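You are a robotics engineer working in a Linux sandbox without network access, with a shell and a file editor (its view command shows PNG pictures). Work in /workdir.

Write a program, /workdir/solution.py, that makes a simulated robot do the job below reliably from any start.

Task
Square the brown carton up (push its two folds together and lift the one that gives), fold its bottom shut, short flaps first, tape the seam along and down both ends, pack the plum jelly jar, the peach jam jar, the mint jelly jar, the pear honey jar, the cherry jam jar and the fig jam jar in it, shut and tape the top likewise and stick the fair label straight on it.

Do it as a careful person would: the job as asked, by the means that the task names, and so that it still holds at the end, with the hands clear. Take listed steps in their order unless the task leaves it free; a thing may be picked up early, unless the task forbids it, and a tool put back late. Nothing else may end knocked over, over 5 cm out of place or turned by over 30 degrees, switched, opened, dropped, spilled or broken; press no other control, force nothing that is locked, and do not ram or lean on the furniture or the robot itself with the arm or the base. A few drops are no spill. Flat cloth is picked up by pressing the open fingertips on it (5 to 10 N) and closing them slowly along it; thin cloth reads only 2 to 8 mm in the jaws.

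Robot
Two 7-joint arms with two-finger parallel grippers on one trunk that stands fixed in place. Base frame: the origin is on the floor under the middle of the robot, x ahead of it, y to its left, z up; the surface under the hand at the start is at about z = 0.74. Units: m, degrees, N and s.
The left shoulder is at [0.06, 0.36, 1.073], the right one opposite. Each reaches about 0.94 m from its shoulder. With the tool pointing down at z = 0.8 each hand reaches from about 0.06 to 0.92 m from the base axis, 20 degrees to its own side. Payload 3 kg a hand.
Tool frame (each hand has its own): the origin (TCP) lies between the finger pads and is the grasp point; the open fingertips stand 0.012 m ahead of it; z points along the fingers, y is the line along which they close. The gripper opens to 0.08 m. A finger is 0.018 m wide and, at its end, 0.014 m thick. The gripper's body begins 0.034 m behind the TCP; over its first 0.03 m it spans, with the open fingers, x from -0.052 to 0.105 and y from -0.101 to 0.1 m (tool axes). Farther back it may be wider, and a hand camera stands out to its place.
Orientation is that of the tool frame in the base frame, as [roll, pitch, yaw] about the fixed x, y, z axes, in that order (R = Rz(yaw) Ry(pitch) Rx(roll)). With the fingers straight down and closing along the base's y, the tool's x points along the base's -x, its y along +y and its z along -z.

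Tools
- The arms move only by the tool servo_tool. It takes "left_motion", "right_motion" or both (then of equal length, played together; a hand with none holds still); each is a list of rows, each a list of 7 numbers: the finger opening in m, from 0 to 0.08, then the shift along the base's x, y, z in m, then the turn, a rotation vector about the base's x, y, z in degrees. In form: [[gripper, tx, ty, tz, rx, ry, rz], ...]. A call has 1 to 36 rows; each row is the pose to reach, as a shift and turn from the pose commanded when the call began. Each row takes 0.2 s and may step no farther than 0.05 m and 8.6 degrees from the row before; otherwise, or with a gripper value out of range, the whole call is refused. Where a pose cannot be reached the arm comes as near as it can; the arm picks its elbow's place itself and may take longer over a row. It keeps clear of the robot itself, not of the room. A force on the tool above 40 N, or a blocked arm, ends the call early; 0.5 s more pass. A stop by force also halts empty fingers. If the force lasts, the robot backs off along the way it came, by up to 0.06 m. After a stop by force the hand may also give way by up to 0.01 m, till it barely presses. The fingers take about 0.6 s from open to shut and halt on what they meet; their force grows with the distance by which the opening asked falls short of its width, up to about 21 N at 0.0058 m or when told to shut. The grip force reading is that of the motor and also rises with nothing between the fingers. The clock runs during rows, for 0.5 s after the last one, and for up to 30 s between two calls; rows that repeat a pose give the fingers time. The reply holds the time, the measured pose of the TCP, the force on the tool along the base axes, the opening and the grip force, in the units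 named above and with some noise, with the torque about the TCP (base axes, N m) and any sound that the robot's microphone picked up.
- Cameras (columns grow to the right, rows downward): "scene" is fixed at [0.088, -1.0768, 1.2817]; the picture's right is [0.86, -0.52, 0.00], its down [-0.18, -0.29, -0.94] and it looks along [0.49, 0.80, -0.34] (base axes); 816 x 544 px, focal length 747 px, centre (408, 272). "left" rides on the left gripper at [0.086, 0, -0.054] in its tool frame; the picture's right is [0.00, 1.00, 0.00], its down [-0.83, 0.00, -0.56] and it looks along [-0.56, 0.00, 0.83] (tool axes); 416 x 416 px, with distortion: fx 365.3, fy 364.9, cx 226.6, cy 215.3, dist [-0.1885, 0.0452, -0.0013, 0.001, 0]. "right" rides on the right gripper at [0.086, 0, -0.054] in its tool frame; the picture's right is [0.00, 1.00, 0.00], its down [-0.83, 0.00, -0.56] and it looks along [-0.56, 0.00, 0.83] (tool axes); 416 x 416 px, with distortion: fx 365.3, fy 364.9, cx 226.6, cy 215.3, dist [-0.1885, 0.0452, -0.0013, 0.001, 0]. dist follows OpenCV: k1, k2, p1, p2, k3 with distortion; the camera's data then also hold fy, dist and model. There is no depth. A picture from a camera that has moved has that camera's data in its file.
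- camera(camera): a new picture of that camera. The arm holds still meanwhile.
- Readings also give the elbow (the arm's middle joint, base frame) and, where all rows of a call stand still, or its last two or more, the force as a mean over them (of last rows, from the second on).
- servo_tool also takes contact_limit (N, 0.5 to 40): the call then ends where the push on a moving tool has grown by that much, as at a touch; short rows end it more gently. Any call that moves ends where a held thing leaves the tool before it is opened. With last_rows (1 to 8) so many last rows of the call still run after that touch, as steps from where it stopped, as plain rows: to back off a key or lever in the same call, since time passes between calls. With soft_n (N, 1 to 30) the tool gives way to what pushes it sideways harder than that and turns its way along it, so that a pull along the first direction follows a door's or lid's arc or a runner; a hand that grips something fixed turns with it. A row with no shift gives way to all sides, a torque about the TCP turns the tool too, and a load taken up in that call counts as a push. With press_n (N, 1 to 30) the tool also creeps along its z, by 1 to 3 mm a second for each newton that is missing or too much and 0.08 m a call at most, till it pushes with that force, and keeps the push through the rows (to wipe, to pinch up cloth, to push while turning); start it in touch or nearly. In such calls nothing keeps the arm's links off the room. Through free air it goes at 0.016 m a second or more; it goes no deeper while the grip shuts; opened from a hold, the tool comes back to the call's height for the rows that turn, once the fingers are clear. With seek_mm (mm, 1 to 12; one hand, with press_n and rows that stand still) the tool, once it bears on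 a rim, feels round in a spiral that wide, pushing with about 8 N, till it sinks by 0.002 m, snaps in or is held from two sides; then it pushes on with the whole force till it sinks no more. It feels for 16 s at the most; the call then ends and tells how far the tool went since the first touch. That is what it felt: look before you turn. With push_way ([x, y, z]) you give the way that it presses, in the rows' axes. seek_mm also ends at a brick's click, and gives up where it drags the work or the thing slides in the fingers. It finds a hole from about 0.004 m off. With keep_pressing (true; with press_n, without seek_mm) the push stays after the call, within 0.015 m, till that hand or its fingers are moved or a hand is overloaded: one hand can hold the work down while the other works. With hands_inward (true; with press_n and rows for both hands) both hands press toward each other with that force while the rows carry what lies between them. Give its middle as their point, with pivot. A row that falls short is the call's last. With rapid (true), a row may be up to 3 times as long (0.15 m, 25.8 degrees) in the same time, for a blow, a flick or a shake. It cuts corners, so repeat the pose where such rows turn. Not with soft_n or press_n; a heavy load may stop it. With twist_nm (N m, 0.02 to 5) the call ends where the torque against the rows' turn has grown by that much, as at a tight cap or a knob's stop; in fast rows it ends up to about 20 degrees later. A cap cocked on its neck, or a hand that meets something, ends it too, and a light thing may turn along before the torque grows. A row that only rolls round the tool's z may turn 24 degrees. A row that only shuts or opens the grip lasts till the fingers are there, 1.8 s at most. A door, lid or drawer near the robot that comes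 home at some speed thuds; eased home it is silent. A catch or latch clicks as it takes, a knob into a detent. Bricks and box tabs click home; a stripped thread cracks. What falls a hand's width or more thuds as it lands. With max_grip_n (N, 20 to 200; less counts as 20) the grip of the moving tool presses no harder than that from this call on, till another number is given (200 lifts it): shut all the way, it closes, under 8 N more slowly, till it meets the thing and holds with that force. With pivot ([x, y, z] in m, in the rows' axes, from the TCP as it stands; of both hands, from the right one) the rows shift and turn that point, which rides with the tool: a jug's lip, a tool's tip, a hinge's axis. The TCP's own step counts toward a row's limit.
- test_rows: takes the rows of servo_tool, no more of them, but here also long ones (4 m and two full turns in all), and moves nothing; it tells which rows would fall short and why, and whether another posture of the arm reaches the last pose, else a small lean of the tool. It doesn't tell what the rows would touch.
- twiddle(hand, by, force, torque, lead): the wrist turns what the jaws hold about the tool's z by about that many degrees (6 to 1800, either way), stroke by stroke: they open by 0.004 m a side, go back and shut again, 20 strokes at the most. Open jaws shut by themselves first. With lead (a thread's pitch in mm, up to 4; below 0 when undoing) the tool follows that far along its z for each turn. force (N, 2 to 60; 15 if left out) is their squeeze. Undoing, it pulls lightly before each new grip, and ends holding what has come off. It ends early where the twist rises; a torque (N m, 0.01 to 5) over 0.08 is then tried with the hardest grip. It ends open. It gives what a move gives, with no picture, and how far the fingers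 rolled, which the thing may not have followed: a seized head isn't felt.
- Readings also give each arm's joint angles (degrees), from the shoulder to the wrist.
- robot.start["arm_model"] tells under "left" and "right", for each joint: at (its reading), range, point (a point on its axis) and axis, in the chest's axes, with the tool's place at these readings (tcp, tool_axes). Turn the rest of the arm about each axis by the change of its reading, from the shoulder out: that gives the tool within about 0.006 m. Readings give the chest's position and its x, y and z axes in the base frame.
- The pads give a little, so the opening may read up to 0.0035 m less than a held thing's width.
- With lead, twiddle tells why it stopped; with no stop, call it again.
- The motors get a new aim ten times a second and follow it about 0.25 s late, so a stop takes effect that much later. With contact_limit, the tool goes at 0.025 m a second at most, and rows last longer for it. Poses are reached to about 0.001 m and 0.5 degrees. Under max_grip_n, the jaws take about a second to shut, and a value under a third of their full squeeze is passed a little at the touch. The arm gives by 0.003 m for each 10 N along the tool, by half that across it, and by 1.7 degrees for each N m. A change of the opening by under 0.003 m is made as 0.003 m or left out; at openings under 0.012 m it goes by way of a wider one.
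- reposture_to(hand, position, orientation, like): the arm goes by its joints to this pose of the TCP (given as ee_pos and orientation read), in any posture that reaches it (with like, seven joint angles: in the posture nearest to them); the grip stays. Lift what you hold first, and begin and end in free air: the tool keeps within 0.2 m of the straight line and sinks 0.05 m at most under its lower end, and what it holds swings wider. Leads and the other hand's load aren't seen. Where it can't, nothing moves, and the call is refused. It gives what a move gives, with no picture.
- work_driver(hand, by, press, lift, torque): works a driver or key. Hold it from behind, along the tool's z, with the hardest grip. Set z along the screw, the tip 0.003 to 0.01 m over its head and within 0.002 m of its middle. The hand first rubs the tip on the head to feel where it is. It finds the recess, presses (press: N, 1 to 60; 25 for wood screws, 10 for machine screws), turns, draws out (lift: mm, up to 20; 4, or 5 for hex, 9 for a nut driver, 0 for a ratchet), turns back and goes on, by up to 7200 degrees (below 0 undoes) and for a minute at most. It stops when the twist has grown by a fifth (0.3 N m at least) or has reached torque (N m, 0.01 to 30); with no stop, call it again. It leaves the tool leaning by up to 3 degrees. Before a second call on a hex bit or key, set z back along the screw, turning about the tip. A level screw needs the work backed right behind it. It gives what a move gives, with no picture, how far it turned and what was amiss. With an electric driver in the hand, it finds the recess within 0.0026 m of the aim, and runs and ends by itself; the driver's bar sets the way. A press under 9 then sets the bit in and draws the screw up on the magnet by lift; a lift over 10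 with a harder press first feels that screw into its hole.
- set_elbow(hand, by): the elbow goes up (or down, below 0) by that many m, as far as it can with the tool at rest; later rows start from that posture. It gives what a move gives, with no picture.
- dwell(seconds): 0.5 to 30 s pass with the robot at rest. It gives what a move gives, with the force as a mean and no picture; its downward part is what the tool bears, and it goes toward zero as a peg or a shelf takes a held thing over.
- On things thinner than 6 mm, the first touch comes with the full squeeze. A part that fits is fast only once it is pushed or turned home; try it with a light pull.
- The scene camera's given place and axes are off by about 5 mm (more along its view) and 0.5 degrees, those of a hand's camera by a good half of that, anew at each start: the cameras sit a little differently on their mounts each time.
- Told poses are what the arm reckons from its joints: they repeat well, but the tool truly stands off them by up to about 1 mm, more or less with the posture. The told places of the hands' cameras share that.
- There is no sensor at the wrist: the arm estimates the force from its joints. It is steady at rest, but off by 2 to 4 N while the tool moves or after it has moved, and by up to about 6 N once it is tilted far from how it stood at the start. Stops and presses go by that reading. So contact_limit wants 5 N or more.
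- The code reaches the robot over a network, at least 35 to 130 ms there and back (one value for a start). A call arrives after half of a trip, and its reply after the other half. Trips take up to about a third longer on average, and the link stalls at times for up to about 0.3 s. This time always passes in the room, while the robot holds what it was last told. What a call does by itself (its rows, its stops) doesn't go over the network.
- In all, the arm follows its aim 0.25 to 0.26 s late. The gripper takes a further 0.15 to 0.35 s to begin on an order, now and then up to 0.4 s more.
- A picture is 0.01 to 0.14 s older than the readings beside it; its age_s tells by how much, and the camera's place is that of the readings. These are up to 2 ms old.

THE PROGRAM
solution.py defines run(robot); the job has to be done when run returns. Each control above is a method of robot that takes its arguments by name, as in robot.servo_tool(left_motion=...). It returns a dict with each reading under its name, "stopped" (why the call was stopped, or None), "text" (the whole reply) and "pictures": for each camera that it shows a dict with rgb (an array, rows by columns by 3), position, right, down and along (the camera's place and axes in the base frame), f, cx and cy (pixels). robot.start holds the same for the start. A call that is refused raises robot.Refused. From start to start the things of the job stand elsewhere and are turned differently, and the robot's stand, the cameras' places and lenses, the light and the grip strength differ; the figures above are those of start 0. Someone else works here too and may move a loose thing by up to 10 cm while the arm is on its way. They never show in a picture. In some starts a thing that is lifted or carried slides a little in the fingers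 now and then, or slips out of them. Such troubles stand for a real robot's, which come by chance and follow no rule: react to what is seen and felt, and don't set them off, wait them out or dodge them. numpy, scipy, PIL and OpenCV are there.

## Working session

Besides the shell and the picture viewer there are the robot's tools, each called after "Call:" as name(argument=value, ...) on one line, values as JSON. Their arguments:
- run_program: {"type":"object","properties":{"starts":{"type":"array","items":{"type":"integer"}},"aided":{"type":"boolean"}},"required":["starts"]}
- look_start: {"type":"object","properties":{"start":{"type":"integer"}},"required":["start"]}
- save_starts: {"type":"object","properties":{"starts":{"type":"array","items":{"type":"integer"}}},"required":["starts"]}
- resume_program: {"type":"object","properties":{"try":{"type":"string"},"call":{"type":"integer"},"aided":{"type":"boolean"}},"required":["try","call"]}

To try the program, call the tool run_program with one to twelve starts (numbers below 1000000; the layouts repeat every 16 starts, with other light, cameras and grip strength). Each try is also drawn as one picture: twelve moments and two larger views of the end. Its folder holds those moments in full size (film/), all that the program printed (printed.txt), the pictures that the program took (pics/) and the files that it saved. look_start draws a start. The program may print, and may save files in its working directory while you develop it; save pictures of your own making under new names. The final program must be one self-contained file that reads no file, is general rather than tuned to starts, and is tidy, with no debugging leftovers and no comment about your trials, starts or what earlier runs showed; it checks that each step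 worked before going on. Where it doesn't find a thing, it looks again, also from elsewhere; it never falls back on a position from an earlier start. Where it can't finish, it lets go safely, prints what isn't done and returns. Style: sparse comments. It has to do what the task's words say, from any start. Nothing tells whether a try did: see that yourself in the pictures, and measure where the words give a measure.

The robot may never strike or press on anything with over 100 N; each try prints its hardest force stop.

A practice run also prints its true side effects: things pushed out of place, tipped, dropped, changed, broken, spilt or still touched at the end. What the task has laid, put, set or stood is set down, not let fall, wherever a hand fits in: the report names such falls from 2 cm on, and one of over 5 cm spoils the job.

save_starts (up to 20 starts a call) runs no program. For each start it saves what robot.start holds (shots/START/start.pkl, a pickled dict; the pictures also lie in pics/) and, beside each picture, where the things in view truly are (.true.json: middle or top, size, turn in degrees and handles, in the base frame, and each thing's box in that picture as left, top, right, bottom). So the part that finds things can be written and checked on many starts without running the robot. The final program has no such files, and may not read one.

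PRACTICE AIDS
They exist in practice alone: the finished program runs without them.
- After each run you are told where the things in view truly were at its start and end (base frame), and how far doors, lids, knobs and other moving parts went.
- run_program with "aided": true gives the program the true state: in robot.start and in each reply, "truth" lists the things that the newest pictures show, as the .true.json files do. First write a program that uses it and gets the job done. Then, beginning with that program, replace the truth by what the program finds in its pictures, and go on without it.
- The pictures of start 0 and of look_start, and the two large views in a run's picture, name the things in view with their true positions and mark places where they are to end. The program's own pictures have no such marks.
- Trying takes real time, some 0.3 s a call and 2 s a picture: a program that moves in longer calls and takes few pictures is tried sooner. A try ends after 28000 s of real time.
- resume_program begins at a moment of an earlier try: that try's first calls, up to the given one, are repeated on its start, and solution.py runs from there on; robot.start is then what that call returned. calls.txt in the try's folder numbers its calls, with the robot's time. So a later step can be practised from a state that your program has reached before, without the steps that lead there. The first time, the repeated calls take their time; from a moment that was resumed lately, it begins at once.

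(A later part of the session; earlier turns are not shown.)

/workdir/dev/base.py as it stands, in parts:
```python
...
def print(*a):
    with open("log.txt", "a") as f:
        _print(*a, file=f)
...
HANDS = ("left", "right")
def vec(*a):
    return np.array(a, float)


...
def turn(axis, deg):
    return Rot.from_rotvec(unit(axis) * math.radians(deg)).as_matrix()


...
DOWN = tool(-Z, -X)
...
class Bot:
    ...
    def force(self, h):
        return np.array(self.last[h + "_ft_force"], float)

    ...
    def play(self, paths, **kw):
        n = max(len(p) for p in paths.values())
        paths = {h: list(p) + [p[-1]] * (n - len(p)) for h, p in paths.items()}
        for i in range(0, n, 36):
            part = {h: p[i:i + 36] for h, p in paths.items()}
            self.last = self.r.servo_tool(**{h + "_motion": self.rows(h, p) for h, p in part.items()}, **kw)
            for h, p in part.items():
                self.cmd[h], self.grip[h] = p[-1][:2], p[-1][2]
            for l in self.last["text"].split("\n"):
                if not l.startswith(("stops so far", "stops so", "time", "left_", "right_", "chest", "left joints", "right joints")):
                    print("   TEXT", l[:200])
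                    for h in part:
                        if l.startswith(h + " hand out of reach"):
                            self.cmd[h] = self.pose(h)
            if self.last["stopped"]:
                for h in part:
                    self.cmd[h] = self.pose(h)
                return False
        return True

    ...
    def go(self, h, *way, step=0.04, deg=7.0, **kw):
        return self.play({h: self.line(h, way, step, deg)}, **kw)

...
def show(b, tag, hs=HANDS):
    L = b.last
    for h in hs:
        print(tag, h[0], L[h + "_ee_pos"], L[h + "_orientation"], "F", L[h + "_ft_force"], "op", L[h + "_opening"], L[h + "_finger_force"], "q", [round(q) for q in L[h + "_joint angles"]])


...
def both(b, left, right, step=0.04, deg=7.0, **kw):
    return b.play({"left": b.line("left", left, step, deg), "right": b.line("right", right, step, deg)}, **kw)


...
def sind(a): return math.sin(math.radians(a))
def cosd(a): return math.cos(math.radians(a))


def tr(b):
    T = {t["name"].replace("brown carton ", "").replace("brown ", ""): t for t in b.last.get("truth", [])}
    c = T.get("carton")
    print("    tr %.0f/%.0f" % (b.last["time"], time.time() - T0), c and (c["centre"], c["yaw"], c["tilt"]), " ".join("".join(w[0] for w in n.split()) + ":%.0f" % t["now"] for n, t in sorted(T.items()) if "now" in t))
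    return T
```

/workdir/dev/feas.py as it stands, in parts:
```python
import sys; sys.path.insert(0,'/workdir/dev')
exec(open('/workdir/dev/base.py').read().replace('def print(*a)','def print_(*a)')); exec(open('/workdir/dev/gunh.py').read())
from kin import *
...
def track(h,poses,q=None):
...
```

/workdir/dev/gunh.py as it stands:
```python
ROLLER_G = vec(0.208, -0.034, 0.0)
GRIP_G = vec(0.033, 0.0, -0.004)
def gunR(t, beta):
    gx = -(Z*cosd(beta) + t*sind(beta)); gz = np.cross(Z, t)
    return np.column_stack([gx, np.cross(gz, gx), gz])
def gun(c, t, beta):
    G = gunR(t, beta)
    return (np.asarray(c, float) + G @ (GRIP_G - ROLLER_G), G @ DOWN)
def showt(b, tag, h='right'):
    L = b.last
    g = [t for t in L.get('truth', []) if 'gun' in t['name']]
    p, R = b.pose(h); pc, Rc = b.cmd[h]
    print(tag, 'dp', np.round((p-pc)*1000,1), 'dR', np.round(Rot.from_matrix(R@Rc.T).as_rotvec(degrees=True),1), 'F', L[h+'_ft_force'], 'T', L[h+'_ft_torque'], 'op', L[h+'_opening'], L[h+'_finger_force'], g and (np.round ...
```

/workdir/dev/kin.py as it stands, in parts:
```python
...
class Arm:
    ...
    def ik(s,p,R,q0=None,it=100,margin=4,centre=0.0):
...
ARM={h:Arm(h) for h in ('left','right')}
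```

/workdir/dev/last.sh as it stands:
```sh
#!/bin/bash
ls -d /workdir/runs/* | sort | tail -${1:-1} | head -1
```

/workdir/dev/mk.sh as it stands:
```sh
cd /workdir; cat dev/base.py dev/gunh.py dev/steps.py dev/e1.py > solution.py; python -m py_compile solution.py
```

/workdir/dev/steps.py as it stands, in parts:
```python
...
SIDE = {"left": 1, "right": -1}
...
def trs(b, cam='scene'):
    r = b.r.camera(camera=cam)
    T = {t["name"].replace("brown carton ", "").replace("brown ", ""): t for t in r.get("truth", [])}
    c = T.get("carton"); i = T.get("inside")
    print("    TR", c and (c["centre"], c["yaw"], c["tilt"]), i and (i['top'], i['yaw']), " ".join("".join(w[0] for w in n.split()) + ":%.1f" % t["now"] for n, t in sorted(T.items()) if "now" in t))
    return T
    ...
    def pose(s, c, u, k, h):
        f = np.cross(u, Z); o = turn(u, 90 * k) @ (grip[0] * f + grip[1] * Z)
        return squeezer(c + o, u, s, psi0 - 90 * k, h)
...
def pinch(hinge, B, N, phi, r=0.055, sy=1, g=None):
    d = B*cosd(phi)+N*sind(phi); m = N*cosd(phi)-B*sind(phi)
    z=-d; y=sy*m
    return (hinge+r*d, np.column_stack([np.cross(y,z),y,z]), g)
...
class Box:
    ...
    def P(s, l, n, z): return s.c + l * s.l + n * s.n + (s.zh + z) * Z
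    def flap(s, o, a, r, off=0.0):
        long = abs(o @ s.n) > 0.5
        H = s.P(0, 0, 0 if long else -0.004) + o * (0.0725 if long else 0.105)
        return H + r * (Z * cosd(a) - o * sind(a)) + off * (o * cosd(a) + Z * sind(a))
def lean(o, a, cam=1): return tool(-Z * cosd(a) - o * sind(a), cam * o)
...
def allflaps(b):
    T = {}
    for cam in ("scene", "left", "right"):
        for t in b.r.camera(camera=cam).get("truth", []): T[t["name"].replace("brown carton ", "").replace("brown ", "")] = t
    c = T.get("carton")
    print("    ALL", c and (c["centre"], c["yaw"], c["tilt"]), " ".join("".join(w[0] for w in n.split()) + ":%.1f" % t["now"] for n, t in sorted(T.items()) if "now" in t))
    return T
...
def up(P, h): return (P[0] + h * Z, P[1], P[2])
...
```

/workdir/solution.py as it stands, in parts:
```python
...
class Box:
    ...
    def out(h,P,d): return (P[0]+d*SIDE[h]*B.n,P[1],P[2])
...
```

Call:
resume_program(try="021_start0", call=132, aided=true)

```text
start 0: the program ran to its end; ended at 252 s after 13 calls; force stops 1, the hardest at 46 N; side effects: fair carton back is still touched; fair carton back bottom is still touched; fair carton front bottom is still touched; picture: runs/022_start0/film.png
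truly, at the start (base frame, m): brown carton middle [0.719, 0.002, 0.742], turned -93.0 degrees; plum jelly jar middle [0.672, 0.185, 0.772], turned -42.0 degrees; brown carton inside top [0.679, 0.004, 0.816], turned -93.0 degrees; peach jam jar middle [0.768, 0.168, 0.772], turned -33.0 degrees; mint jelly jar middle [0.875, 0.124, 0.772], turned -79.0 degrees; pear honey jar middle [0.666, -0.368, 0.772], turned -82.0 degrees; cherry jam jar middle [0.765, -0.307, 0.772], turned -82.0 degrees; fig jam jar middle [0.758, -0.384, 0.772], turned -98.0 degrees; fair label middle [0.89, 0.277, 0.815], turned -66.0 degrees; brown carton right bottom flap middle [0.632, -0.171, 0.744], turned to -0.0 degrees (shut 90.0, open 0.0); brown carton back bottom flap middle [0.63, -0.139, 0.751], turned to 0.0 degrees (shut 90.0, open 0.0); brown carton left bottom flap middle [0.642, 0.039, 0.748], turned to 0.0 degrees (shut 90.0, open 0.0); brown carton right wall middle [0.711, -0.175, 0.744], turned to 2.0 degrees (shut 90.0, open 0.0); brown carton left wall middle [0.72, 0.035, 0.748], turned to 2.0 degrees (shut 90.0, open 0.0); brown carton back wall middle [0.712, -0.142, 0.751], turned to 178.0 degrees (shut 90.0, open 0.0); label feeder middle [0.92, 0.29, 0.777], turned -66.0 degrees
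truly, at the end (base frame, m): brown carton middle [0.668, -0.119, 0.91], turned -13.0 degrees; plum jelly jar middle [0.76, 0.519, 0.772], turned -42.0 degrees; peach jam jar middle [0.681, 0.52, 0.772], turned -33.0 degrees; mint jelly jar middle [0.601, 0.52, 0.772], turned -79.0 degrees; pear honey jar middle [0.746, -0.72, 0.772], turned -82.0 degrees; cherry jam jar middle [0.596, -0.72, 0.772], turned -83.0 degrees; fig jam jar middle [0.67, -0.72, 0.772], turned -158.0 degrees; brown carton front bottom flap middle [0.667, -0.126, 0.992], turned to -10.4 degrees (shut 90.0, open 0.0); brown carton back bottom flap middle [0.733, 0.022, 0.993], turned to -10.8 degrees (shut 90.0, open 0.0); brown carton back wall middle [0.731, 0.016, 0.911], turned to 102.1 degrees (shut 90.0, open 0.0); brown carton left bottom flap middle [0.621, -0.039, 0.978], turned to 48.0 degrees (shut 90.0, open 0.0); brown carton left wall middle [0.595, -0.026, 0.912], turned to 77.9 degrees (shut 90.0, open 0.0); brown carton front top flap middle [0.667, -0.117, 0.828], turned to 0.6 degrees (shut 90.0, open 0.0); brown carton back top flap middle [0.73, 0.017, 0.829], turned to 0.3 degrees (shut 90.0, open 0.0); brown carton right wall middle [0.803, -0.076, 0.91], turned to 77.9 degrees (shut 90.0, open 0.0); brown carton left top flap middle [0.595, -0.026, 0.833], turned to 0.9 degrees (shut 90.0, open 0.0)
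truly, parts that move: brown carton right bottom flap turns from 90 (shut) to 0 (open) degrees: -0 at the start, -1.2 to 95.7 on the way, 49.7 at the end; brown carton back bottom flap turns from 90 (shut) to 0 (open) degrees: 0 at the start, -68.3 to 0 on the way, -10.8 at the end; brown carton left bottom flap turns from 90 (shut) to 0 (open) degrees: 0 at the start, 0 to 96 on the way, 48 at the end; brown carton right wall turns from 90 (shut) to 0 (open) degrees: 2 at the start, 2 to 87.4 on the way, 77.9 at the end; brown carton left wall turns from 90 (shut) to 0 (open) degrees: 2 at the start, 2 to 87.4 on the way, 77.9 at the end; brown carton back wall turns from 90 (shut) to 0 (open) degrees: 178 at the start, 92.6 to 178 on the way, 102.1 at the end; brown carton front bottom flap turns from 90 (shut) to 0 (open) degrees: -69.1 at the start, -69.1 to -10.4 on the way, -10.4 at the end; brown carton right top flap turns from 90 (shut) to 0 (open) degrees: -0.2 at the start, -0.2 to -0.2 on the way, -0.2 at the end
```

```bash
cd /workdir; d=$(sh dev/last.sh); cat $d/log.txt; tail -1 $d/calls.txt
```

```text
long l [0.7118, 0.0952, 0.918] [-179.7, 44.0, 76.7] F [-0.3, 2.1, -0.6] op 0.0498 0.0 q [-6, 42, 24, 90, 34, 57, -111]
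long r [0.6433, -0.1947, 0.919] [-179.8, 44.0, -103.2] F [0.1, -2.5, -0.3] op 0.0496 0.2 q [-11, 20, 21, 122, 62, 38, -119]
    ALL ([0.657, -0.121, 0.859], -13.0, 90) bbf:-68.2 btf:0.3 bw:92.9 fbf:-69.1 ftf:0.9 lbf:49.8 ltf:0.9 lw:87.1 rbf:49.7 rw:87.1
a-50 l [0.7091, 0.0817, 0.9394] [-180.0, 36.0, 76.9] F [-0.1, 2.2, -0.4] op 0.0498 0.1 q [-1, 38, 21, 90, 28, 56, -104]
a-50 r [0.6466, -0.1816, 0.9404] [-179.8, 35.8, -103.2] F [0.8, -2.7, -1.3] op 0.0496 0.2 q [-5, 18, 18, 121, 49, 36, -105]
    tr 246/42 ([0.657, -0.12, 0.859], -13.0, 90) bbf:-50 btf:0 bw:94 fbf:-51 ftf:1 lbf:50 lw:86 rtf:-0 rw:86
a-30 l [0.7051, 0.0658, 0.9578] [179.7, 26.4, 76.7] F [1.1, 2.8, 0.0] op 0.0498 0.1 q [5, 35, 18, 90, 20, 55, -95]
a-30 r [0.651, -0.1644, 0.9582] [-179.8, 26.5, -103.3] F [0.4, -2.5, -1.1] op 0.0496 0.1 q [1, 17, 14, 119, 33, 37, -88]
    tr 247/45 ([0.657, -0.12, 0.859], -13.0, 90) bbf:-30 btf:0 bw:94 fbf:-31 ftf:1 lbf:50 ltf:1 lw:86 rw:86
a-10 l [0.7012, 0.0475, 0.9669] [180.0, 21.4, 76.9] F [0.0, 4.2, 0.5] op 0.0498 0.0 q [9, 34, 16, 88, 15, 56, -90]
a-10 r [0.655, -0.1464, 0.9679] [179.9, 21.7, -103.2] F [-1.2, -5.4, -0.8] op 0.0496 0.1 q [5, 17, 12, 115, 24, 39, -78]
    tr 248/49 ([0.659, -0.109, 0.868], -13.0, 84) bbf:-24 btf:0 bw:105 fbf:-14 ftf:1 lbf:50 ltf:1 lw:75 rw:75
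a10 l [0.6994, 0.0357, 0.9688] [179.8, 20.9, 77.0] F [4.0, 16.4, 1.1] op 0.0498 0.0 q [10, 35, 16, 88, 14, 56, -88]
a10 r [0.6605, -0.1333, 0.9678] [-179.9, 20.9, -103.4] F [-3.0, -16.5, -0.7] op 0.0496 0.0 q [6, 19, 12, 114, 22, 39, -75]
    tr 249/53 ([0.664, -0.12, 0.914], -13.0, 90) bbf:-10 btf:0 bw:102 fbf:-10 ftf:1 lbf:48 lw:78 rw:78
   TEXT stopped in row 3 (right hand): the force on the tool passed its limit at 46 N (the readings are from after the stop); the commanded pose is now the measured one
a30 l [0.7027, 0.0367, 0.9656] [-179.8, 20.6, 76.9] F [1.8, 4.7, -1.4] op 0.0498 0.0 q [10, 36, 16, 87, 14, 56, -88]
a30 r [0.6641, -0.1328, 0.9642] [179.9, 21.1, -103.6] F [-0.1, -3.9, -1.1] op 0.0496 0.1 q [6, 20, 12, 113, 22, 39, -75]
    tr 250/57 ([0.668, -0.119, 0.91], -13.0, 89) bbf:-11 btf:0 bw:102 fbf:-10 ftf:1 lbf:48 lw:78 rw:78
    ALL ([0.668, -0.119, 0.91], -13.0, 89) bbf:-10.8 btf:0.3 bw:102.1 fbf:-10.4 ftf:0.6 lbf:48.0 ltf:0.9 lw:77.9 rw:77.9
    tr 252/64 ([0.668, -0.119, 0.91], -13.0, 89) bbf:-11 btf:0 bw:102 fbf:-10 ftf:1 lbf:48 ltf:1 lw:78 rw:78
145 252.4 s dwell
```

```bash
cd /workdir
cat >> dev/steps.py <<'EOF'
def touch(E, R, m, g, side=None):
    """Pose whose fingertips (or the one on 'side') lie against a face of normal m at E."""
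    y = 0.0 if side is None else np.sign(R[:, 1] @ side) * (g / 2 + 0.007)
    s = 0.009 * abs(R[:, 0] @ m) + (0.007 if side is not None else g / 2 + 0.014) * abs(R[:, 1] @ m)
    return (E + s * m - R @ vec(0, y, 0.012), R, g)
def short_pose(B, h, a, r, gap=0.0, la=10, tilt=8):
    s = SIDE[h]; o = -s * B.l; m = o * cosd(a) + Z * sind(a)
    return touch(B.flap(o, a, r, 0.0035 + gap), turn(np.cross(Z, o), tilt) @ lean(s * B.n, la), m, 0.08, -o)
def long_pose(B, h, a, gap=0.0, r=0.054, g=0.06, la=24):
    s = SIDE[h]; o = s * B.n; m = o * cosd(a) + Z * sind(a)
    return touch(B.flap(o, a, r, 0.0035 + gap), lean(o, la), m, g)
EOF
cat > dev/e1.py <<'EOF'
def run(robot):
    b = Bot(robot)
    B = Box((0.6785,-0.0475), -16, 0.905)
    b.go('right',(vec(0.62,-0.3,1.08),DOWN))
    def run(f, **kw): return both(b, f('left'), f('right'), **kw)
    def rad(a): return float(np.interp(a,(0,50,90,130),(0.052,0.042,0.027,0.025)))
    run(lambda h:[up(short_pose(B,h,0,rad(0),0.008,tilt=8*(h=='left')),0.04)]); show(b,'above')
    run(lambda h:[short_pose(B,h,0,rad(0),0.008,tilt=8*(h=='left'))]); show(b,'in'); allflaps(b)
    for a in (30,60,90,105):
        run(lambda h:[short_pose(B,h,k,rad(k),tilt=8*min(1,k/40+(h=='left'))) for k in (a-10,a-5,a)],step=0.015); show(b,'a%d'%a); tr(b)
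    allflaps(b)
    b.last=robot.dwell(seconds=5); show(b,'held')
    run(lambda h:[up(short_pose(B,h,k,rad(k)),z) for k,z in ((80,0),(50,0.01),(50,0.08))]); allflaps(b)
    run(lambda h:[up(long_pose(B,h,0,0.01),0.06),long_pose(B,h,0,0.01)]); show(b,'long')
    for a in (5,15,30,45,60,75,88):
        ok=run(lambda h:[long_pose(B,h,k) for k in (a-6,a-3,a)],step=0.015); show(b,'a%d'%a); tr(b)
        if not ok or max(np.linalg.norm(b.force(h)) for h in HANDS)>25: break
    allflaps(b)
    b.last=robot.dwell(seconds=1); tr(b)
EOF
sh dev/mk.sh
```

```text
(no output)
```

Call:
resume_program(try="019_start0", call=99, aided=true)

```text
start 0: the program ran to its end; ended at 227 s after 26 calls; force stops 1, the hardest at 43 N; side effects: fair carton back bottom is still touched; fair carton front bottom is still touched; picture: runs/023_start0/film.png
truly, at the start (base frame, m): brown carton middle [0.719, 0.002, 0.742], turned -93.0 degrees; plum jelly jar middle [0.672, 0.185, 0.772], turned -42.0 degrees; brown carton inside top [0.679, 0.004, 0.816], turned -93.0 degrees; peach jam jar middle [0.768, 0.168, 0.772], turned -33.0 degrees; mint jelly jar middle [0.875, 0.124, 0.772], turned -79.0 degrees; pear honey jar middle [0.666, -0.368, 0.772], turned -82.0 degrees; cherry jam jar middle [0.765, -0.307, 0.772], turned -82.0 degrees; fig jam jar middle [0.758, -0.384, 0.772], turned -98.0 degrees; fair label middle [0.89, 0.277, 0.815], turned -66.0 degrees; brown carton right bottom flap middle [0.632, -0.171, 0.744], turned to -0.0 degrees (shut 90.0, open 0.0); brown carton back bottom flap middle [0.63, -0.139, 0.751], turned to 0.0 degrees (shut 90.0, open 0.0); brown carton left bottom flap middle [0.642, 0.039, 0.748], turned to 0.0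 degrees (shut 90.0, open 0.0); brown carton right wall middle [0.711, -0.175, 0.744], turned to 2.0 degrees (shut 90.0, open 0.0); brown carton left wall middle [0.72, 0.035, 0.748], turned to 2.0 degrees (shut 90.0, open 0.0); brown carton back wall middle [0.712, -0.142, 0.751], turned to 178.0 degrees (shut 90.0, open 0.0); label feeder middle [0.92, 0.29, 0.777], turned -66.0 degrees
truly, at the end (base frame, m): brown carton middle [0.644, -0.106, 0.859], turned -17.0 degrees; plum jelly jar middle [0.76, 0.519, 0.772], turned -42.0 degrees; peach jam jar middle [0.681, 0.52, 0.772], turned -33.0 degrees; mint jelly jar middle [0.601, 0.52, 0.772], turned -79.0 degrees; pear honey jar middle [0.746, -0.72, 0.772], turned -82.0 degrees; cherry jam jar middle [0.596, -0.72, 0.772], turned -83.0 degrees; fig jam jar middle [0.67, -0.72, 0.772], turned -158.0 degrees; brown carton front bottom flap middle [0.645, -0.105, 0.942], turned to 2.8 degrees (shut 90.0, open 0.0); brown carton back bottom flap middle [0.689, 0.034, 0.942], turned to 2.9 degrees (shut 90.0, open 0.0); brown carton right bottom flap middle [0.753, -0.063, 0.934], turned to 25.6 degrees (shut 90.0, open 0.0); brown carton back wall middle [0.689, 0.035, 0.859], turned to 90.3 degrees (shut 90.0, open 0.0); brown carton left bottom flap middle [0.578, -0.008, 0.935], turned to 21.9 degrees (shut 90.0, open 0.0); brown carton right wall middle [0.769, -0.067, 0.859], turned to 89.7 degrees (shut 90.0, open 0.0); brown carton left wall middle [0.565, -0.003, 0.859], turned to 89.7 degrees (shut 90.0, open 0.0); brown carton front top flap middle [0.644, -0.106, 0.776], turned to 0.1 degrees (shut 90.0, open 0.0); brown carton back top flap middle [0.689, 0.035, 0.776], turned to 0.9 degrees (shut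 90.0, open 0.0)
truly, parts that move: brown carton right bottom flap turns from 90 (shut) to 0 (open) degrees: -0 at the start, -1.3 to 48.5 on the way, 25.6 at the end; brown carton back bottom flap turns from 90 (shut) to 0 (open) degrees: 0 at the start, -1 to 2.9 on the way, 2.9 at the end; brown carton left bottom flap turns from 90 (shut) to 0 (open) degrees: 0 at the start, 0 to 42.5 on the way, 21.9 at the end; brown carton right wall turns from 90 (shut) to 0 (open) degrees: 2 at the start, 2 to 89.7 on the way, 89.7 at the end; brown carton left wall turns from 90 (shut) to 0 (open) degrees: 2 at the start, 2 to 89.7 on the way, 89.7 at the end; brown carton back wall turns from 90 (shut) to 0 (open) degrees: 178 at the start, 90.2 to 178 on the way, 90.3 at the end; brown carton front bottom flap turns from 90 (shut) to 0 (open) degrees: -0 at the start, -0.5 to 2.9 on the way, 2.8 at the end; brown carton left top flap turns from 90 (shut) to 0 (open) degrees: 0.9 at the start, 0.9 to 0.9 on the way, 0.9 at the end
```

```bash
cd /workdir; d=$(sh dev/last.sh); cat $d/log.txt; tail -1 $d/calls.txt
```

```text
   TEXT right hand out of reach, approached as far as the arm can: row 11 (row 11: the arm is stretched; short by 0.011 m and 2.0 degrees)
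above l [0.5556, 0.0081, 1.0067] [175.1, 9.2, 92.7] F [1.8, 0.9, 1.3] op 0.0798 0.1 q [23, 10, 12, 119, 3, 42, -55]
above r [0.8332, -0.103, 1.0062] [179.9, 9.5, -108.1] F [0.0, -1.2, 1.0] op 0.0796 0.0 q [14, 64, 10, 30, -1, 81, -54]
   TEXT right hand out of reach, approached as far as the arm can: row 2 (row 2: the arm is stretched; short by 0.011 m and 1.0 degrees)
in l [0.5558, 0.0084, 0.9673] [175.1, 9.2, 92.8] F [1.2, 0.2, 1.4] op 0.0798 0.1 q [24, 13, 11, 120, 3, 37, -54]
in r [0.8374, -0.099, 0.9757] [180.0, 9.9, -106.7] F [0.0, -0.7, -1.2] op 0.0796 0.1 q [14, 68, 10, 27, -1, 80, -56]
    ALL ([0.656, -0.112, 0.859], -17.0, 90) bbf:0.4 bw:92.8 fbf:-0.0 lbf:-0.0 ltf:0.9 lw:87.2 rbf:-1.3 rtf:-0.2 rw:87.2
a30 l [0.5877, -0.0008, 0.9601] [175.2, 9.2, 92.8] F [-0.1, 1.5, 0.0] op 0.0798 0.1 q [23, 19, 11, 114, 2, 39, -55]
a30 r [0.8117, -0.0879, 0.9525] [173.8, 10.1, -107.0] F [1.4, -1.1, 1.9] op 0.0794 0.0 q [12, 61, 13, 42, 1, 77, -56]
    tr 207/15 ([0.63, -0.102, 0.859], -17.0, 90) bbf:0 bw:94 fbf:-0 lbf:2 lw:86 rbf:2 rtf:-0 rw:86
a60 l [0.601, -0.0052, 0.9443] [175.6, 9.3, 92.6] F [-4.8, 3.8, 7.6] op 0.08 0.6 q [23, 23, 11, 110, 2, 38, -55]
a60 r [0.797, -0.0844, 0.938] [171.4, 10.3, -107.6] F [4.8, -2.3, 9.8] op 0.079 0.1 q [11, 58, 14, 49, 2, 74, -56]
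    tr 209/17 ([0.631, -0.103, 0.859], -17.0, 90) bbf:0 bw:94 fbf:-0 lbf:25 lw:86 rbf:24 rtf:-0 rw:86
a90 l [0.5997, -0.0049, 0.9292] [175.7, 9.5, 92.6] F [-3.6, 3.6, 17.6] op 0.08 0.9 q [23, 24, 11, 111, 1, 36, -56]
a90 r [0.7977, -0.0847, 0.9219] [170.8, 10.3, -107.6] F [-0.1, -1.2, 15.3] op 0.0798 0.6 q [11, 60, 14, 48, 2, 74, -56]
    tr 210/21 ([0.633, -0.104, 0.859], -17.0, 90) bbf:-0 bw:94 fbf:-0 lbf:35 lw:86 rbf:42 rtf:-0 rw:86
a105 l [0.5994, -0.0051, 0.9258] [176.0, 9.6, 92.5] F [-7.4, 5.3, 22.6] op 0.08 1.0 q [23, 24, 11, 111, 2, 36, -56]
a105 r [0.797, -0.0841, 0.9185] [170.6, 10.3, -107.6] F [-0.7, -0.6, 19.1] op 0.08 1.0 q [11, 60, 14, 48, 2, 74, -56]
    tr 211/23 ([0.633, -0.104, 0.859], -17.0, 90) bbf:-1 bw:94 fbf:-0 lbf:40 lw:86 rbf:47 rtf:-0 rw:86
    ALL ([0.633, -0.104, 0.859], -17.0, 90) bbf:-0.9 bw:94.4 fbf:-0.3 lbf:40.5 lw:85.7 rbf:47.4 rtf:-0.2 rw:85.6
held l [0.599, -0.0046, 0.925] [175.9, 9.6, 92.6] F [-5.9, 4.0, 20.4] op 0.08 0.7 q [23, 24, 11, 111, 2, 36, -56]
held r [0.7969, -0.0841, 0.9177] [170.6, 10.2, -107.6] F [-0.9, -0.5, 18.3] op 0.08 0.7 q [11, 60, 14, 48, 2, 74, -56]
    ALL ([0.63, -0.105, 0.859], -17.0, 90) bbf:-1.0 bw:95.0 fbf:-0.5 lbf:21.8 lw:85.0 rbf:25.5 rtf:-0.2 rw:85.0
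long l [0.7476, 0.0533, 0.9797] [-172.6, 19.6, 94.8] F [-0.7, 1.8, 1.8] op 0.0596 0.1 q [12, 43, 11, 71, 15, 66, -72]
long r [0.651, -0.1429, 0.9702] [179.9, 24.1, -106.1] F [0.3, -0.6, 0.6] op 0.0594 0.0 q [-3, 17, 21, 118, 25, 36, -76]
a5 l [0.7439, 0.0402, 0.9796] [-172.6, 19.4, 94.8] F [1.4, 4.6, 0.9] op 0.0596 0.1 q [13, 43, 11, 71, 15, 66, -71]
a5 r [0.6555, -0.1291, 0.9704] [179.7, 24.0, -106.2] F [-0.1, -4.9, 0.4] op 0.0594 0.0 q [-2, 18, 21, 116, 24, 36, -74]
    tr 223/45 ([0.634, -0.109, 0.859], -16.0, 90) bbf:1 bw:94 fbf:1 lbf:22 lw:86 rbf:26 rw:86
a15 l [0.7442, 0.0379, 0.9799] [-172.7, 19.1, 94.3] F [5.1, 16.0, 2.1] op 0.0586 0.1 q [14, 43, 11, 70, 14, 66, -71]
a15 r [0.6588, -0.1254, 0.9707] [179.7, 23.7, -106.5] F [-5.8, -15.7, 0.1] op 0.0594 0.0 q [-1, 19, 21, 115, 23, 36, -73]
    tr 224/48 ([0.644, -0.109, 0.859], -16.0, 90) bbf:3 bw:90 fbf:3 lbf:22 lw:90 rbf:26 rw:90
   TEXT stopped in row 3 (right hand): the force on the tool passed its limit at 43 N (the readings are from after the stop); the commanded pose is now the measured one
a30 l [0.7462, 0.0384, 0.9831] [-172.8, 18.6, 93.5] F [-0.5, 3.4, 3.9] op 0.0598 0.2 q [14, 44, 11, 68, 14, 68, -71]
a30 r [0.6636, -0.1247, 0.9678] [179.7, 23.1, -107.4] F [-0.4, -3.3, 0.6] op 0.0594 0.1 q [0, 20, 20, 114, 21, 36, -71]
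    tr 225/51 ([0.644, -0.106, 0.859], -17.0, 90) bbf:3 bw:90 fbf:3 lbf:22 lw:90 rbf:26 rw:90
    ALL ([0.644, -0.106, 0.859], -17.0, 90) bbf:2.9 btf:0.9 bw:90.3 fbf:2.8 ftf:0.1 lbf:21.9 lw:89.7 rbf:25.6 rw:89.7
    tr 227/58 ([0.644, -0.106, 0.859], -17.0, 90) bbf:3 btf:1 bw:90 fbf:3 ftf:0 lbf:22 lw:90 rbf:26 rw:90
125 227.3 s dwell
```

```bash
cd /workdir; python - <<'EOF'
import re
s=open('dev/base.py').read()
s=s.replace('''                    for h in part:
                        if l.startswith(h + " hand out of reach"):
                            self.cmd[h] = self.pose(h)
            if self.last["stopped"]:''','''            if self.last["stopped"] or "out of reach" in self.last["text"]:''')
open('dev/base.py','w').write(s)
EOF
cat > /tmp/f2.py <<'EOF'
exec(open('/workdir/dev/feas.py').read()); exec(open('/workdir/dev/steps.py').read())
def rad(a): return float(np.interp(a,(0,50,90,130),(0.052,0.042,0.027,0.025)))
def tape(B):
    t=-B.l; r=0.012; L=0.1085
    return [gun(B.P(L+r+0.02,0,-0.045),t,-5),gun(B.P(L+r,0,-0.045),t,-5),gun(B.P(L+r,0,0.015),t,0),gun(B.P(0.05,0,0.015),t,15),gun(B.P(-L,0,0.015),t,30),gun(B.P(-L-r,0,-0.0),t,55),gun(B.P(-L-r,0,-0.05),t,55)]
for cy in (-0.05,-0.1,-0.15):
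  for yaw in (-10,-20,-28):
    cx=0.67; out=[]
    B=Box((cx,cy),yaw,0.905)
    w,q=track('right',[short_pose(B,'right',a,rad(a),0.008*(a==0),tilt=np.interp(a,(0,60),(-10,8))) for a in (0,30,60,90,130)]); out.append(('sR',w,int(min(k[3] for k in q))))
    w,q=track('left',[short_pose(B,'left',a,rad(a)) for a in (0,60,130)]); out.append(('sL',w))
    w,q=track('left',[long_pose(B,'left',a) for a in (0,90)]); out.append(('lL',w))
    w,q=track('right',[long_pose(B,'right',a) for a in (0,90)]); out.append(('lR',w))
    for zh in (0.905,0.838):
        B=Box((cx,cy),yaw,zh); T=tape(B)
        q0,e=ARM['right'].ik(*T[0],np.array([-30,45,10,95,70,100,10.]))
        w,q=track('right',T,q0); out.append(('T',w))
    print(cy,yaw,out)
print(q)
EOF
python /tmp/f2.py
```

```text
-0.05 -10 [('sR', (22, 4, 4), 47), ('sL', (48, 4, 0)), ('lL', (62, 2, 1)), ('lR', (61, 4, 0)), ('T', (26, 4, 5)), ('T', (28, 4, 5))]
-0.05 -20 [('sR', (36, 4, 4), 61), ('sL', (47, 4, 0)), ('lL', (59, 4, 1)), ('lR', (56, 4, 0)), ('T', (21, 5, 6)), ('T', (30, 5, 5))]
-0.05 -28 [('sR', (44, 4, 4), 69), ('sL', (47, 4, 0)), ('lL', (50, 4, 0)), ('lR', (53, 4, 0)), ('T', (10, 5, 5)), ('T', (15, 5, 5))]
-0.1 -10 [('sR', (32, 4, 4), 57), ('sL', (55, 4, 0)), ('lL', (57, 2, 1)), ('lR', (59, 4, 0)), ('T', (22, 4, 5)), ('T', (23, 4, 5))]
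-0.1 -20 [('sR', (42, 4, 4), 67), ('sL', (53, 4, 0)), ('lL', (51, 4, 1)), ('lR', (54, 4, 0)), ('T', (24, 4, 5)), ('T', (27, 4, 5))]
-0.1 -28 [('sR', (49, 4, 4), 74), ('sL', (53, 4, 0)), ('lL', (42, 4, 0)), ('lR', (51, 4, 0)), ('T', (17, 5, 5)), ('T', (21, 5, 5))]
-0.15 -10 [('sR', (38, 4, 4), 63), ('sL', (62, 4, 0)), ('lL', (48, 4, 1)), ('lR', (58, 4, 0)), ('T', (17, 4, 5)), ('T', (19, 4, 5))]
-0.15 -20 [('sR', (46, 4, 3), 71), ('sL', (60, 4, 0)), ('lL', (40, 4, 1)), ('lR', (53, 4, 0)), ('T', (21, 4, 5)), ('T', (23, 4, 5))]
-0.15 -28 [('sR', (53, 4, 4), 78), ('sL', (60, 4, 0)), ('lL', (31, 4, 0)), ('lR', (49, 4, 0)), ('T', (24, 5, 5)), ('T', (25, 4, 5))]
[array([-15.,  49.,  16.,  84.,  98.,  64.,  48.]), array([-15.,  46.,  17.,  89., 100.,  64.,  46.]), array([-22.,  39.,  27.,  95.,  97.,  59.,  43.]), array([-41.,  31.,  51., 117., 103.,  52.,  15.]), array([-66.,  41.,  88., 142., 126.,  38., -32.]), array([-58.,  50.,  80., 149., 136.,  42., -77.]), array([-51.,  53.,  69., 147., 131.,  47., -80.])]
```

```bash
cd /workdir
cat >> dev/steps.py <<'EOF'
def box_from(b, zh):
    T = allflaps(b); c = T["carton"]; w = next(T[k]["now"] if k != "back wall" else 180 - T[k]["now"] for k in ("left wall", "right wall", "back wall") if k in T)
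    yaw = c["yaw"]
    return Box(vec(*c["centre"]) + 0.0743 * (turn(Z, yaw + w) @ X), yaw + (w - 90) * 0.3, zh)
def fold_short(b, B, top=130, hold=8):
    def run(f, **kw): return both(b, f('left'), f('right'), **kw)
    def P(h, a, gap=0): return short_pose(B, h, a, float(np.interp(a, (0, 50, 90, 130), (0.052, 0.042, 0.028, 0.026))), gap, tilt=float(np.interp(a, (0, 60), (-4, 8))))
    run(lambda h: [up(P(h, 0, 0.01), 0.04)]); show(b, 'above')
    run(lambda h: [P(h, 0, 0.01)])
    a0 = 0
    for a in (30, 60, 90, 105, 120, 128, 136):
        if a > top: break
        run(lambda h: [P(h, k) for k in np.linspace(a0, a, 4)[1:]], step=0.015); show(b, 'a%d' % a); tr(b); a0 = a
        if max(np.linalg.norm(b.force(h)) for h in HANDS) > 16: break
    b.last = b.r.dwell(seconds=hold); show(b, 'held'); tr(b)
    run(lambda h: [up(P(h, k), z) for k, z in ((a0 - 20, 0), (a0 - 45, 0), (a0 - 50, 0.01), (a0 - 50, 0.11))]); allflaps(b)
def fold_long(b, B):
    def run(f, **kw): return both(b, f('left'), f('right'), **kw)
    run(lambda h: [up(long_pose(B, h, 0, 0.01), 0.06), long_pose(B, h, 0, 0.01)]); show(b, 'long')
    a0 = 0
    for a in (10, 20, 30, 45, 60, 75, 88):
        ok = run(lambda h: [long_pose(B, h, k) for k in np.linspace(a0, a, 4)[1:]], step=0.015); show(b, 'a%d' % a); tr(b); a0 = a
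        if not ok or max(np.linalg.norm(b.force(h)) for h in HANDS) > 20: break
    allflaps(b)
EOF
cat > dev/e1.py <<'EOF'
def run(robot):
    b = Bot(robot); b.grip['left']=0
    B = Box((0.672,-0.08), -17, 0.905)
    P1=pinch(B.P(0,0.074,0),Z,B.n,2)
    b.go('right',(vec(0.55,-0.45,1.08),DOWN))
    b.go('left',(P1[0]+0.03*Z,P1[1]),step=0.02,deg=5); b.go('left',P1,step=0.008); show(b,'down',['left']); trs(b)
    b.go('left',(None,None,0.05)); b.go('left',(b.cmd['left'][0]+0.08*Z,))
    B = box_from(b,0.905); print(B.c,B.yaw)
    fold_short(b,B,136,8)
    fold_long(b,B)
    b.last=robot.dwell(seconds=1); tr(b)
EOF
sh dev/mk.sh; sed -n '86,92p' runs/019_start0/calls.txt
```

```text
86 177.8 s camera
87 183.0 s servo_tool
88 183.1 s camera
89 185.0 s servo_tool
90 185.1 s camera
91 186.7 s servo_tool
92 186.8 s camera
```

Call:
resume_program(try="019_start0", call=89, aided=true)

```text
start 0: the program ran to its end; ended at 226 s after 30 calls; force stops 0; side effects: fair carton back bottom is still touched; fair carton front bottom is still touched; picture: runs/024_start0/film.png
truly, at the start (base frame, m): brown carton middle [0.719, 0.002, 0.742], turned -93.0 degrees; plum jelly jar middle [0.672, 0.185, 0.772], turned -42.0 degrees; brown carton inside top [0.679, 0.004, 0.816], turned -93.0 degrees; peach jam jar middle [0.768, 0.168, 0.772], turned -33.0 degrees; mint jelly jar middle [0.875, 0.124, 0.772], turned -79.0 degrees; pear honey jar middle [0.666, -0.368, 0.772], turned -82.0 degrees; cherry jam jar middle [0.765, -0.307, 0.772], turned -82.0 degrees; fig jam jar middle [0.758, -0.384, 0.772], turned -98.0 degrees; fair label middle [0.89, 0.277, 0.815], turned -66.0 degrees; brown carton right bottom flap middle [0.632, -0.171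, 0.744], turned to -0.0 degrees (shut 90.0, open 0.0); brown carton back bottom flap middle [0.63, -0.139, 0.751], turned to 0.0 degrees (shut 90.0, open 0.0); brown carton left bottom flap middle [0.642, 0.039, 0.748], turned to 0.0 degrees (shut 90.0, open 0.0); brown carton right wall middle [0.711, -0.175, 0.744], turned to 2.0 degrees (shut 90.0, open 0.0); brown carton left wall middle [0.72, 0.035, 0.748], turned to 2.0 degrees (shut 90.0, open 0.0); brown carton back wall middle [0.712, -0.142, 0.751], turned to 178.0 degrees (shut 90.0, open 0.0); label feeder middle [0.92, 0.29, 0.777], turned -66.0 degrees
truly, at the end (base frame, m): brown carton middle [0.64, -0.147, 0.859], turned -17.0 degrees; plum jelly jar middle [0.76, 0.519, 0.772], turned -42.0 degrees; peach jam jar middle [0.681, 0.52, 0.772], turned -33.0 degrees; mint jelly jar middle [0.601, 0.52, 0.772], turned -79.0 degrees; pear honey jar middle [0.746, -0.72, 0.772], turned -82.0 degrees; cherry jam jar middle [0.596, -0.72, 0.772], turned -83.0 degrees; fig jam jar middle [0.67, -0.72, 0.772], turned -158.0 degrees; brown carton back bottom flap middle [0.682, -0.01, 0.941], turned to 8.8 degrees (shut 90.0, open 0.0); brown carton front bottom flap middle [0.641, -0.142, 0.941], turned to 8.9 degrees (shut 90.0, open 0.0); brown carton back wall middle [0.684, -0.005, 0.859], turned to 90.1 degrees (shut 90.0, open 0.0); brown carton left bottom flap middle [0.593, -0.055, 0.913], turned to 71.3 degrees (shut 90.0, open 0.0); brown carton left wall middle [0.56, -0.044, 0.859], turned to 89.9 degrees (shut 90.0, open 0.0); brown carton back top flap middle [0.683, -0.006, 0.776], turned to 2.0 degrees (shut 90.0, open 0.0); brown carton front top flap middle [0.64, -0.147, 0.776], turned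 to -0.3 degrees (shut 90.0, open 0.0); brown carton right top flap middle [0.764, -0.108, 0.78], turned to -0.2 degrees (shut 90.0, open 0.0); brown carton left top flap middle [0.56, -0.045, 0.78], turned to 0.9 degrees (shut 90.0, open 0.0)
truly, parts that move: brown carton right bottom flap turns from 90 (shut) to 0 (open) degrees: -0 at the start, -1.4 to 118.4 on the way, 70.5 at the end; brown carton back bottom flap turns from 90 (shut) to 0 (open) degrees: 0 at the start, -5.1 to 8.8 on the way, 8.8 at the end; brown carton left bottom flap turns from 90 (shut) to 0 (open) degrees: 0 at the start, 0 to 119.5 on the way, 71.3 at the end; brown carton right wall turns from 90 (shut) to 0 (open) degrees: 2 at the start, 2 to 91.9 on the way, 89.9 at the end; brown carton left wall turns from 90 (shut) to 0 (open) degrees: 2 at the start, 2 to 91.9 on the way, 89.9 at the end; brown carton back wall turns from 90 (shut) to 0 (open) degrees: 178 at the start, 88.1 to 178 on the way, 90.1 at the end; brown carton front bottom flap turns from 90 (shut) to 0 (open) degrees: -0 at the start, -2 to 8.9 on the way, 8.9 at the end; brown carton right top flap turns from 90 (shut) to 0 (open) degrees: -0 at the start, -0.2 to -0 on the way, -0.2 at the end
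```

```bash
cd /workdir; d=$(sh dev/last.sh); cat $d/log.txt; tail -1 $d/calls.txt
```

```text
down l [0.6941, -0.0085, 0.9638] [-178.0, 0.2, 163.4] F [-1.7, 0.9, 8.9] op 0.0034 20.8 q [30, 39, -1, 78, 3, 63, 12]
    TR ([0.64, -0.149, 0.863], -17.0, 90) None bbf:-1.9 btf:-0.1 bw:93.3 fbf:-0.0 lbf:-0.0 lw:86.7 rbf:-1.3 rtf:-0.2 rw:86.7
    ALL ([0.638, -0.148, 0.859], -16.0, 90) bbf:-1.4 btf:-0.0 bw:93.6 fbf:-0.0 lbf:-0.0 lw:86.4 rbf:-1.2 rtf:-0.2 rw:86.4
[ 0.6629 -0.078   0.    ] -17.08
above l [0.4989, -0.0264, 1.0069] [-176.1, 9.6, 74.0] F [0.9, 1.5, 1.2] op 0.0798 0.0 q [22, 10, 18, 116, 9, 54, -72]
above r [0.8258, -0.1296, 1.0089] [-175.7, 9.9, -106.6] F [1.0, 0.1, -0.9] op 0.0796 0.0 q [12, 48, 5, 58, 2, 65, -58]
a30 l [0.5295, -0.0363, 0.9564] [177.9, 9.6, 72.8] F [-3.7, 2.2, 2.8] op 0.0788 0.0 q [22, 17, 17, 116, 5, 42, -72]
a30 r [0.796, -0.1204, 0.9593] [178.3, 10.1, -107.7] F [5.8, -2.4, 2.8] op 0.0783 0.0 q [11, 46, 7, 67, 5, 63, -58]
    tr 200/79 ([0.635, -0.147, 0.859], -17.0, 90) bbf:-1 fbf:-0 lbf:27 ltf:1 lw:86 rbf:25 rtf:-0 rw:86
a60 l [0.5453, -0.0411, 0.935] [171.0, 9.5, 71.5] F [0.3, -1.0, 8.0] op 0.08 0.3 q [24, 20, 16, 118, 1, 31, -71]
a60 r [0.7795, -0.114, 0.9367] [171.7, 9.9, -108.9] F [0.8, 1.0, 7.0] op 0.0798 0.1 q [11, 49, 9, 65, 7, 68, -58]
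    tr 202/82 ([0.635, -0.147, 0.859], -18.0, 90) bbf:-1 fbf:-1 lbf:54 ltf:1 lw:86 rbf:54 rtf:-0 rw:86
a90 l [0.5466, -0.0404, 0.9169] [170.6, 9.4, 71.6] F [3.3, -0.4, 9.5] op 0.08 1.0 q [24, 22, 15, 119, 0, 28, -70]
a90 r [0.7805, -0.1144, 0.9169] [171.3, 9.8, -108.9] F [-4.2, 0.4, 8.1] op 0.08 1.1 q [10, 51, 9, 65, 7, 66, -58]
    tr 203/85 ([0.636, -0.147, 0.859], -18.0, 90) bbf:-2 fbf:-2 lbf:75 ltf:1 lw:87 rbf:75 rtf:-0 rw:87
a105 l [0.5469, -0.0405, 0.914] [170.2, 9.4, 71.7] F [3.8, 0.0, 13.7] op 0.08 0.8 q [24, 22, 15, 119, 0, 28, -70]
a105 r [0.7804, -0.1147, 0.9148] [171.3, 9.9, -108.9] F [-3.2, 0.3, 12.8] op 0.08 0.9 q [10, 51, 9, 65, 7, 66, -59]
    tr 204/88 ([0.636, -0.147, 0.859], -18.0, 90) bbf:-2 fbf:-2 lbf:79 ltf:1 lw:87 rbf:79 rtf:-0 rw:87
a120 l [0.546, -0.0404, 0.9042] [170.8, 9.4, 71.8] F [5.3, -0.4, 8.5] op 0.08 1.1 q [24, 23, 15, 119, 0, 27, -70]
a120 r [0.7813, -0.115, 0.9059] [171.5, 9.8, -108.9] F [-2.9, -0.6, 7.0] op 0.08 1.0 q [10, 51, 9, 65, 7, 65, -59]
    tr 205/91 ([0.637, -0.147, 0.859], -18.0, 90) bbf:-1 fbf:-1 lbf:101 ltf:1 lw:87 rbf:99 rtf:-0 rw:87
a128 l [0.5448, -0.0398, 0.9013] [171.0, 9.4, 71.7] F [3.5, -0.1, 7.5] op 0.08 0.5 q [24, 23, 15, 119, 0, 27, -70]
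a128 r [0.782, -0.115, 0.902] [171.6, 9.8, -108.8] F [-3.6, -0.4, 8.3] op 0.08 0.7 q [10, 52, 9, 65, 7, 65, -59]
    tr 207/94 ([0.637, -0.147, 0.859], -18.0, 90) bbf:-1 fbf:-1 lbf:109 ltf:1 lw:87 rbf:109 rtf:-0 rw:87
a136 l [0.5438, -0.0395, 0.8979] [171.0, 9.4, 71.9] F [4.1, 2.0, 7.3] op 0.08 0.4 q [24, 23, 15, 119, 0, 26, -70]
a136 r [0.7831, -0.1155, 0.8987] [171.7, 9.8, -108.8] F [-3.4, -0.7, 7.5] op 0.08 0.8 q [10, 52, 9, 65, 7, 65, -59]
    tr 208/97 ([0.637, -0.147, 0.859], -18.0, 90) bw:93 fbf:-1 lbf:117 ltf:1 lw:87 rbf:117 rtf:-0 rw:87
held l [0.5432, -0.0397, 0.8972] [171.2, 9.4, 71.9] F [3.7, 1.9, 6.3] op 0.08 1.0 q [24, 23, 15, 119, 0, 27, -70]
held r [0.7833, -0.1156, 0.8982] [171.7, 9.8, -108.8] F [-2.8, -0.5, 6.7] op 0.08 1.0 q [10, 52, 9, 65, 7, 65, -59]
    tr 216/113 ([0.637, -0.147, 0.859], -18.0, 90) bbf:-1 bw:93 lbf:120 ltf:1 lw:87 rbf:118 rtf:-0 rw:87
    ALL ([0.637, -0.148, 0.859], -18.0, 90) bbf:-1.4 bw:92.6 fbf:-1.4 lbf:71.0 ltf:0.9 lw:87.4 rbf:70.3 rtf:-0.2 rw:87.4
long l [0.6925, 0.0161, 0.9682] [-179.9, 23.6, 73.2] F [-1.3, 2.4, 1.7] op 0.0596 0.1 q [12, 36, 15, 86, 18, 58, -92]
long r [0.6339, -0.1724, 0.9702] [-179.8, 24.0, -107.4] F [0.3, -0.4, 1.0] op 0.0594 0.1 q [0, 12, 16, 123, 30, 36, -81]
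a10 l [0.6877, -0.0011, 0.9696] [-179.9, 23.3, 73.1] F [1.5, 6.4, 1.9] op 0.0596 0.1 q [13, 36, 15, 85, 17, 58, -90]
a10 r [0.64, -0.1551, 0.9713] [-179.9, 23.9, -107.3] F [-1.6, -7.6, 0.9] op 0.0594 0.1 q [1, 14, 16, 121, 28, 36, -78]
    tr 222/123 ([0.639, -0.149, 0.859], -17.0, 90) bbf:8 bw:90 fbf:8 lbf:71 lw:90 rbf:70 rw:90
a20 l [0.6896, -0.0009, 0.9706] [180.0, 22.8, 73.1] F [6.1, 23.7, 3.9] op 0.0596 0.1 q [14, 36, 15, 84, 16, 58, -90]
a20 r [0.6429, -0.1534, 0.9722] [-180.0, 23.5, -107.3] F [-7.8, -26.0, 3.0] op 0.0594 0.1 q [1, 14, 16, 120, 27, 36, -77]
    tr 224/126 ([0.64, -0.147, 0.859], -17.0, 90) bbf:9 bw:90 fbf:9 lbf:71 lw:90 rbf:70 rw:90
    ALL ([0.64, -0.147, 0.859], -17.0, 90) bbf:8.7 btf:2.0 bw:90.1 fbf:8.7 ftf:-0.3 lbf:71.1 ltf:0.9 lw:89.9 rbf:70.5 rtf:-0.2 rw:89.9
    tr 226/133 ([0.64, -0.147, 0.859], -17.0, 90) bbf:9 btf:2 bw:90 fbf:9 ftf:-0 lbf:71 ltf:1 lw:90 rtf:-0
119 225.7 s dwell
```

```bash
cd /workdir; tail -26 runs/024_start0/calls.txt | tr '\n' ';'
cat > dev/e1.py <<'EOF'
def run(robot):
    b = Bot(robot)
    for k in range(7):
        ok=both(b,*[[(b.cmd[h][0]-0.004*Z,)] for h in HANDS]); show(b,'k%d'%k); tr(b)
        if not ok or max(np.linalg.norm(b.force(h)) for h in HANDS)>22: break
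    allflaps(b)
    b.last=robot.dwell(seconds=4); show(b,'held'); tr(b)
    both(b,*[[(b.cmd[h][0]+0.13*Z,)] for h in HANDS],step=0.02); allflaps(b)
    b.last=robot.dwell(seconds=1); tr(b)
EOF
sh dev/mk.sh
```

```text
94 192.3 s servo_tool;95 193.7 s servo_tool;96 193.8 s camera;97 193.9 s camera;98 194.1 s camera;99 198.1 s servo_tool;100 199.1 s servo_tool;101 200.5 s servo_tool;102 201.7 s servo_tool;103 202.9 s servo_tool;104 204.2 s servo_tool;105 205.4 s servo_tool;106 206.6 s servo_tool;107 207.8 s servo_tool;108 216.4 s dwell;109 219.0 s servo_tool;110 219.1 s camera;111 219.2 s camera;112 219.3 s camera;113 221.2 s servo_tool;114 222.5 s servo_tool;115 223.7 s servo_tool;116 223.8 s camera;117 224.0 s camera;118 224.1 s camera;119 225.7 s dwell;
```

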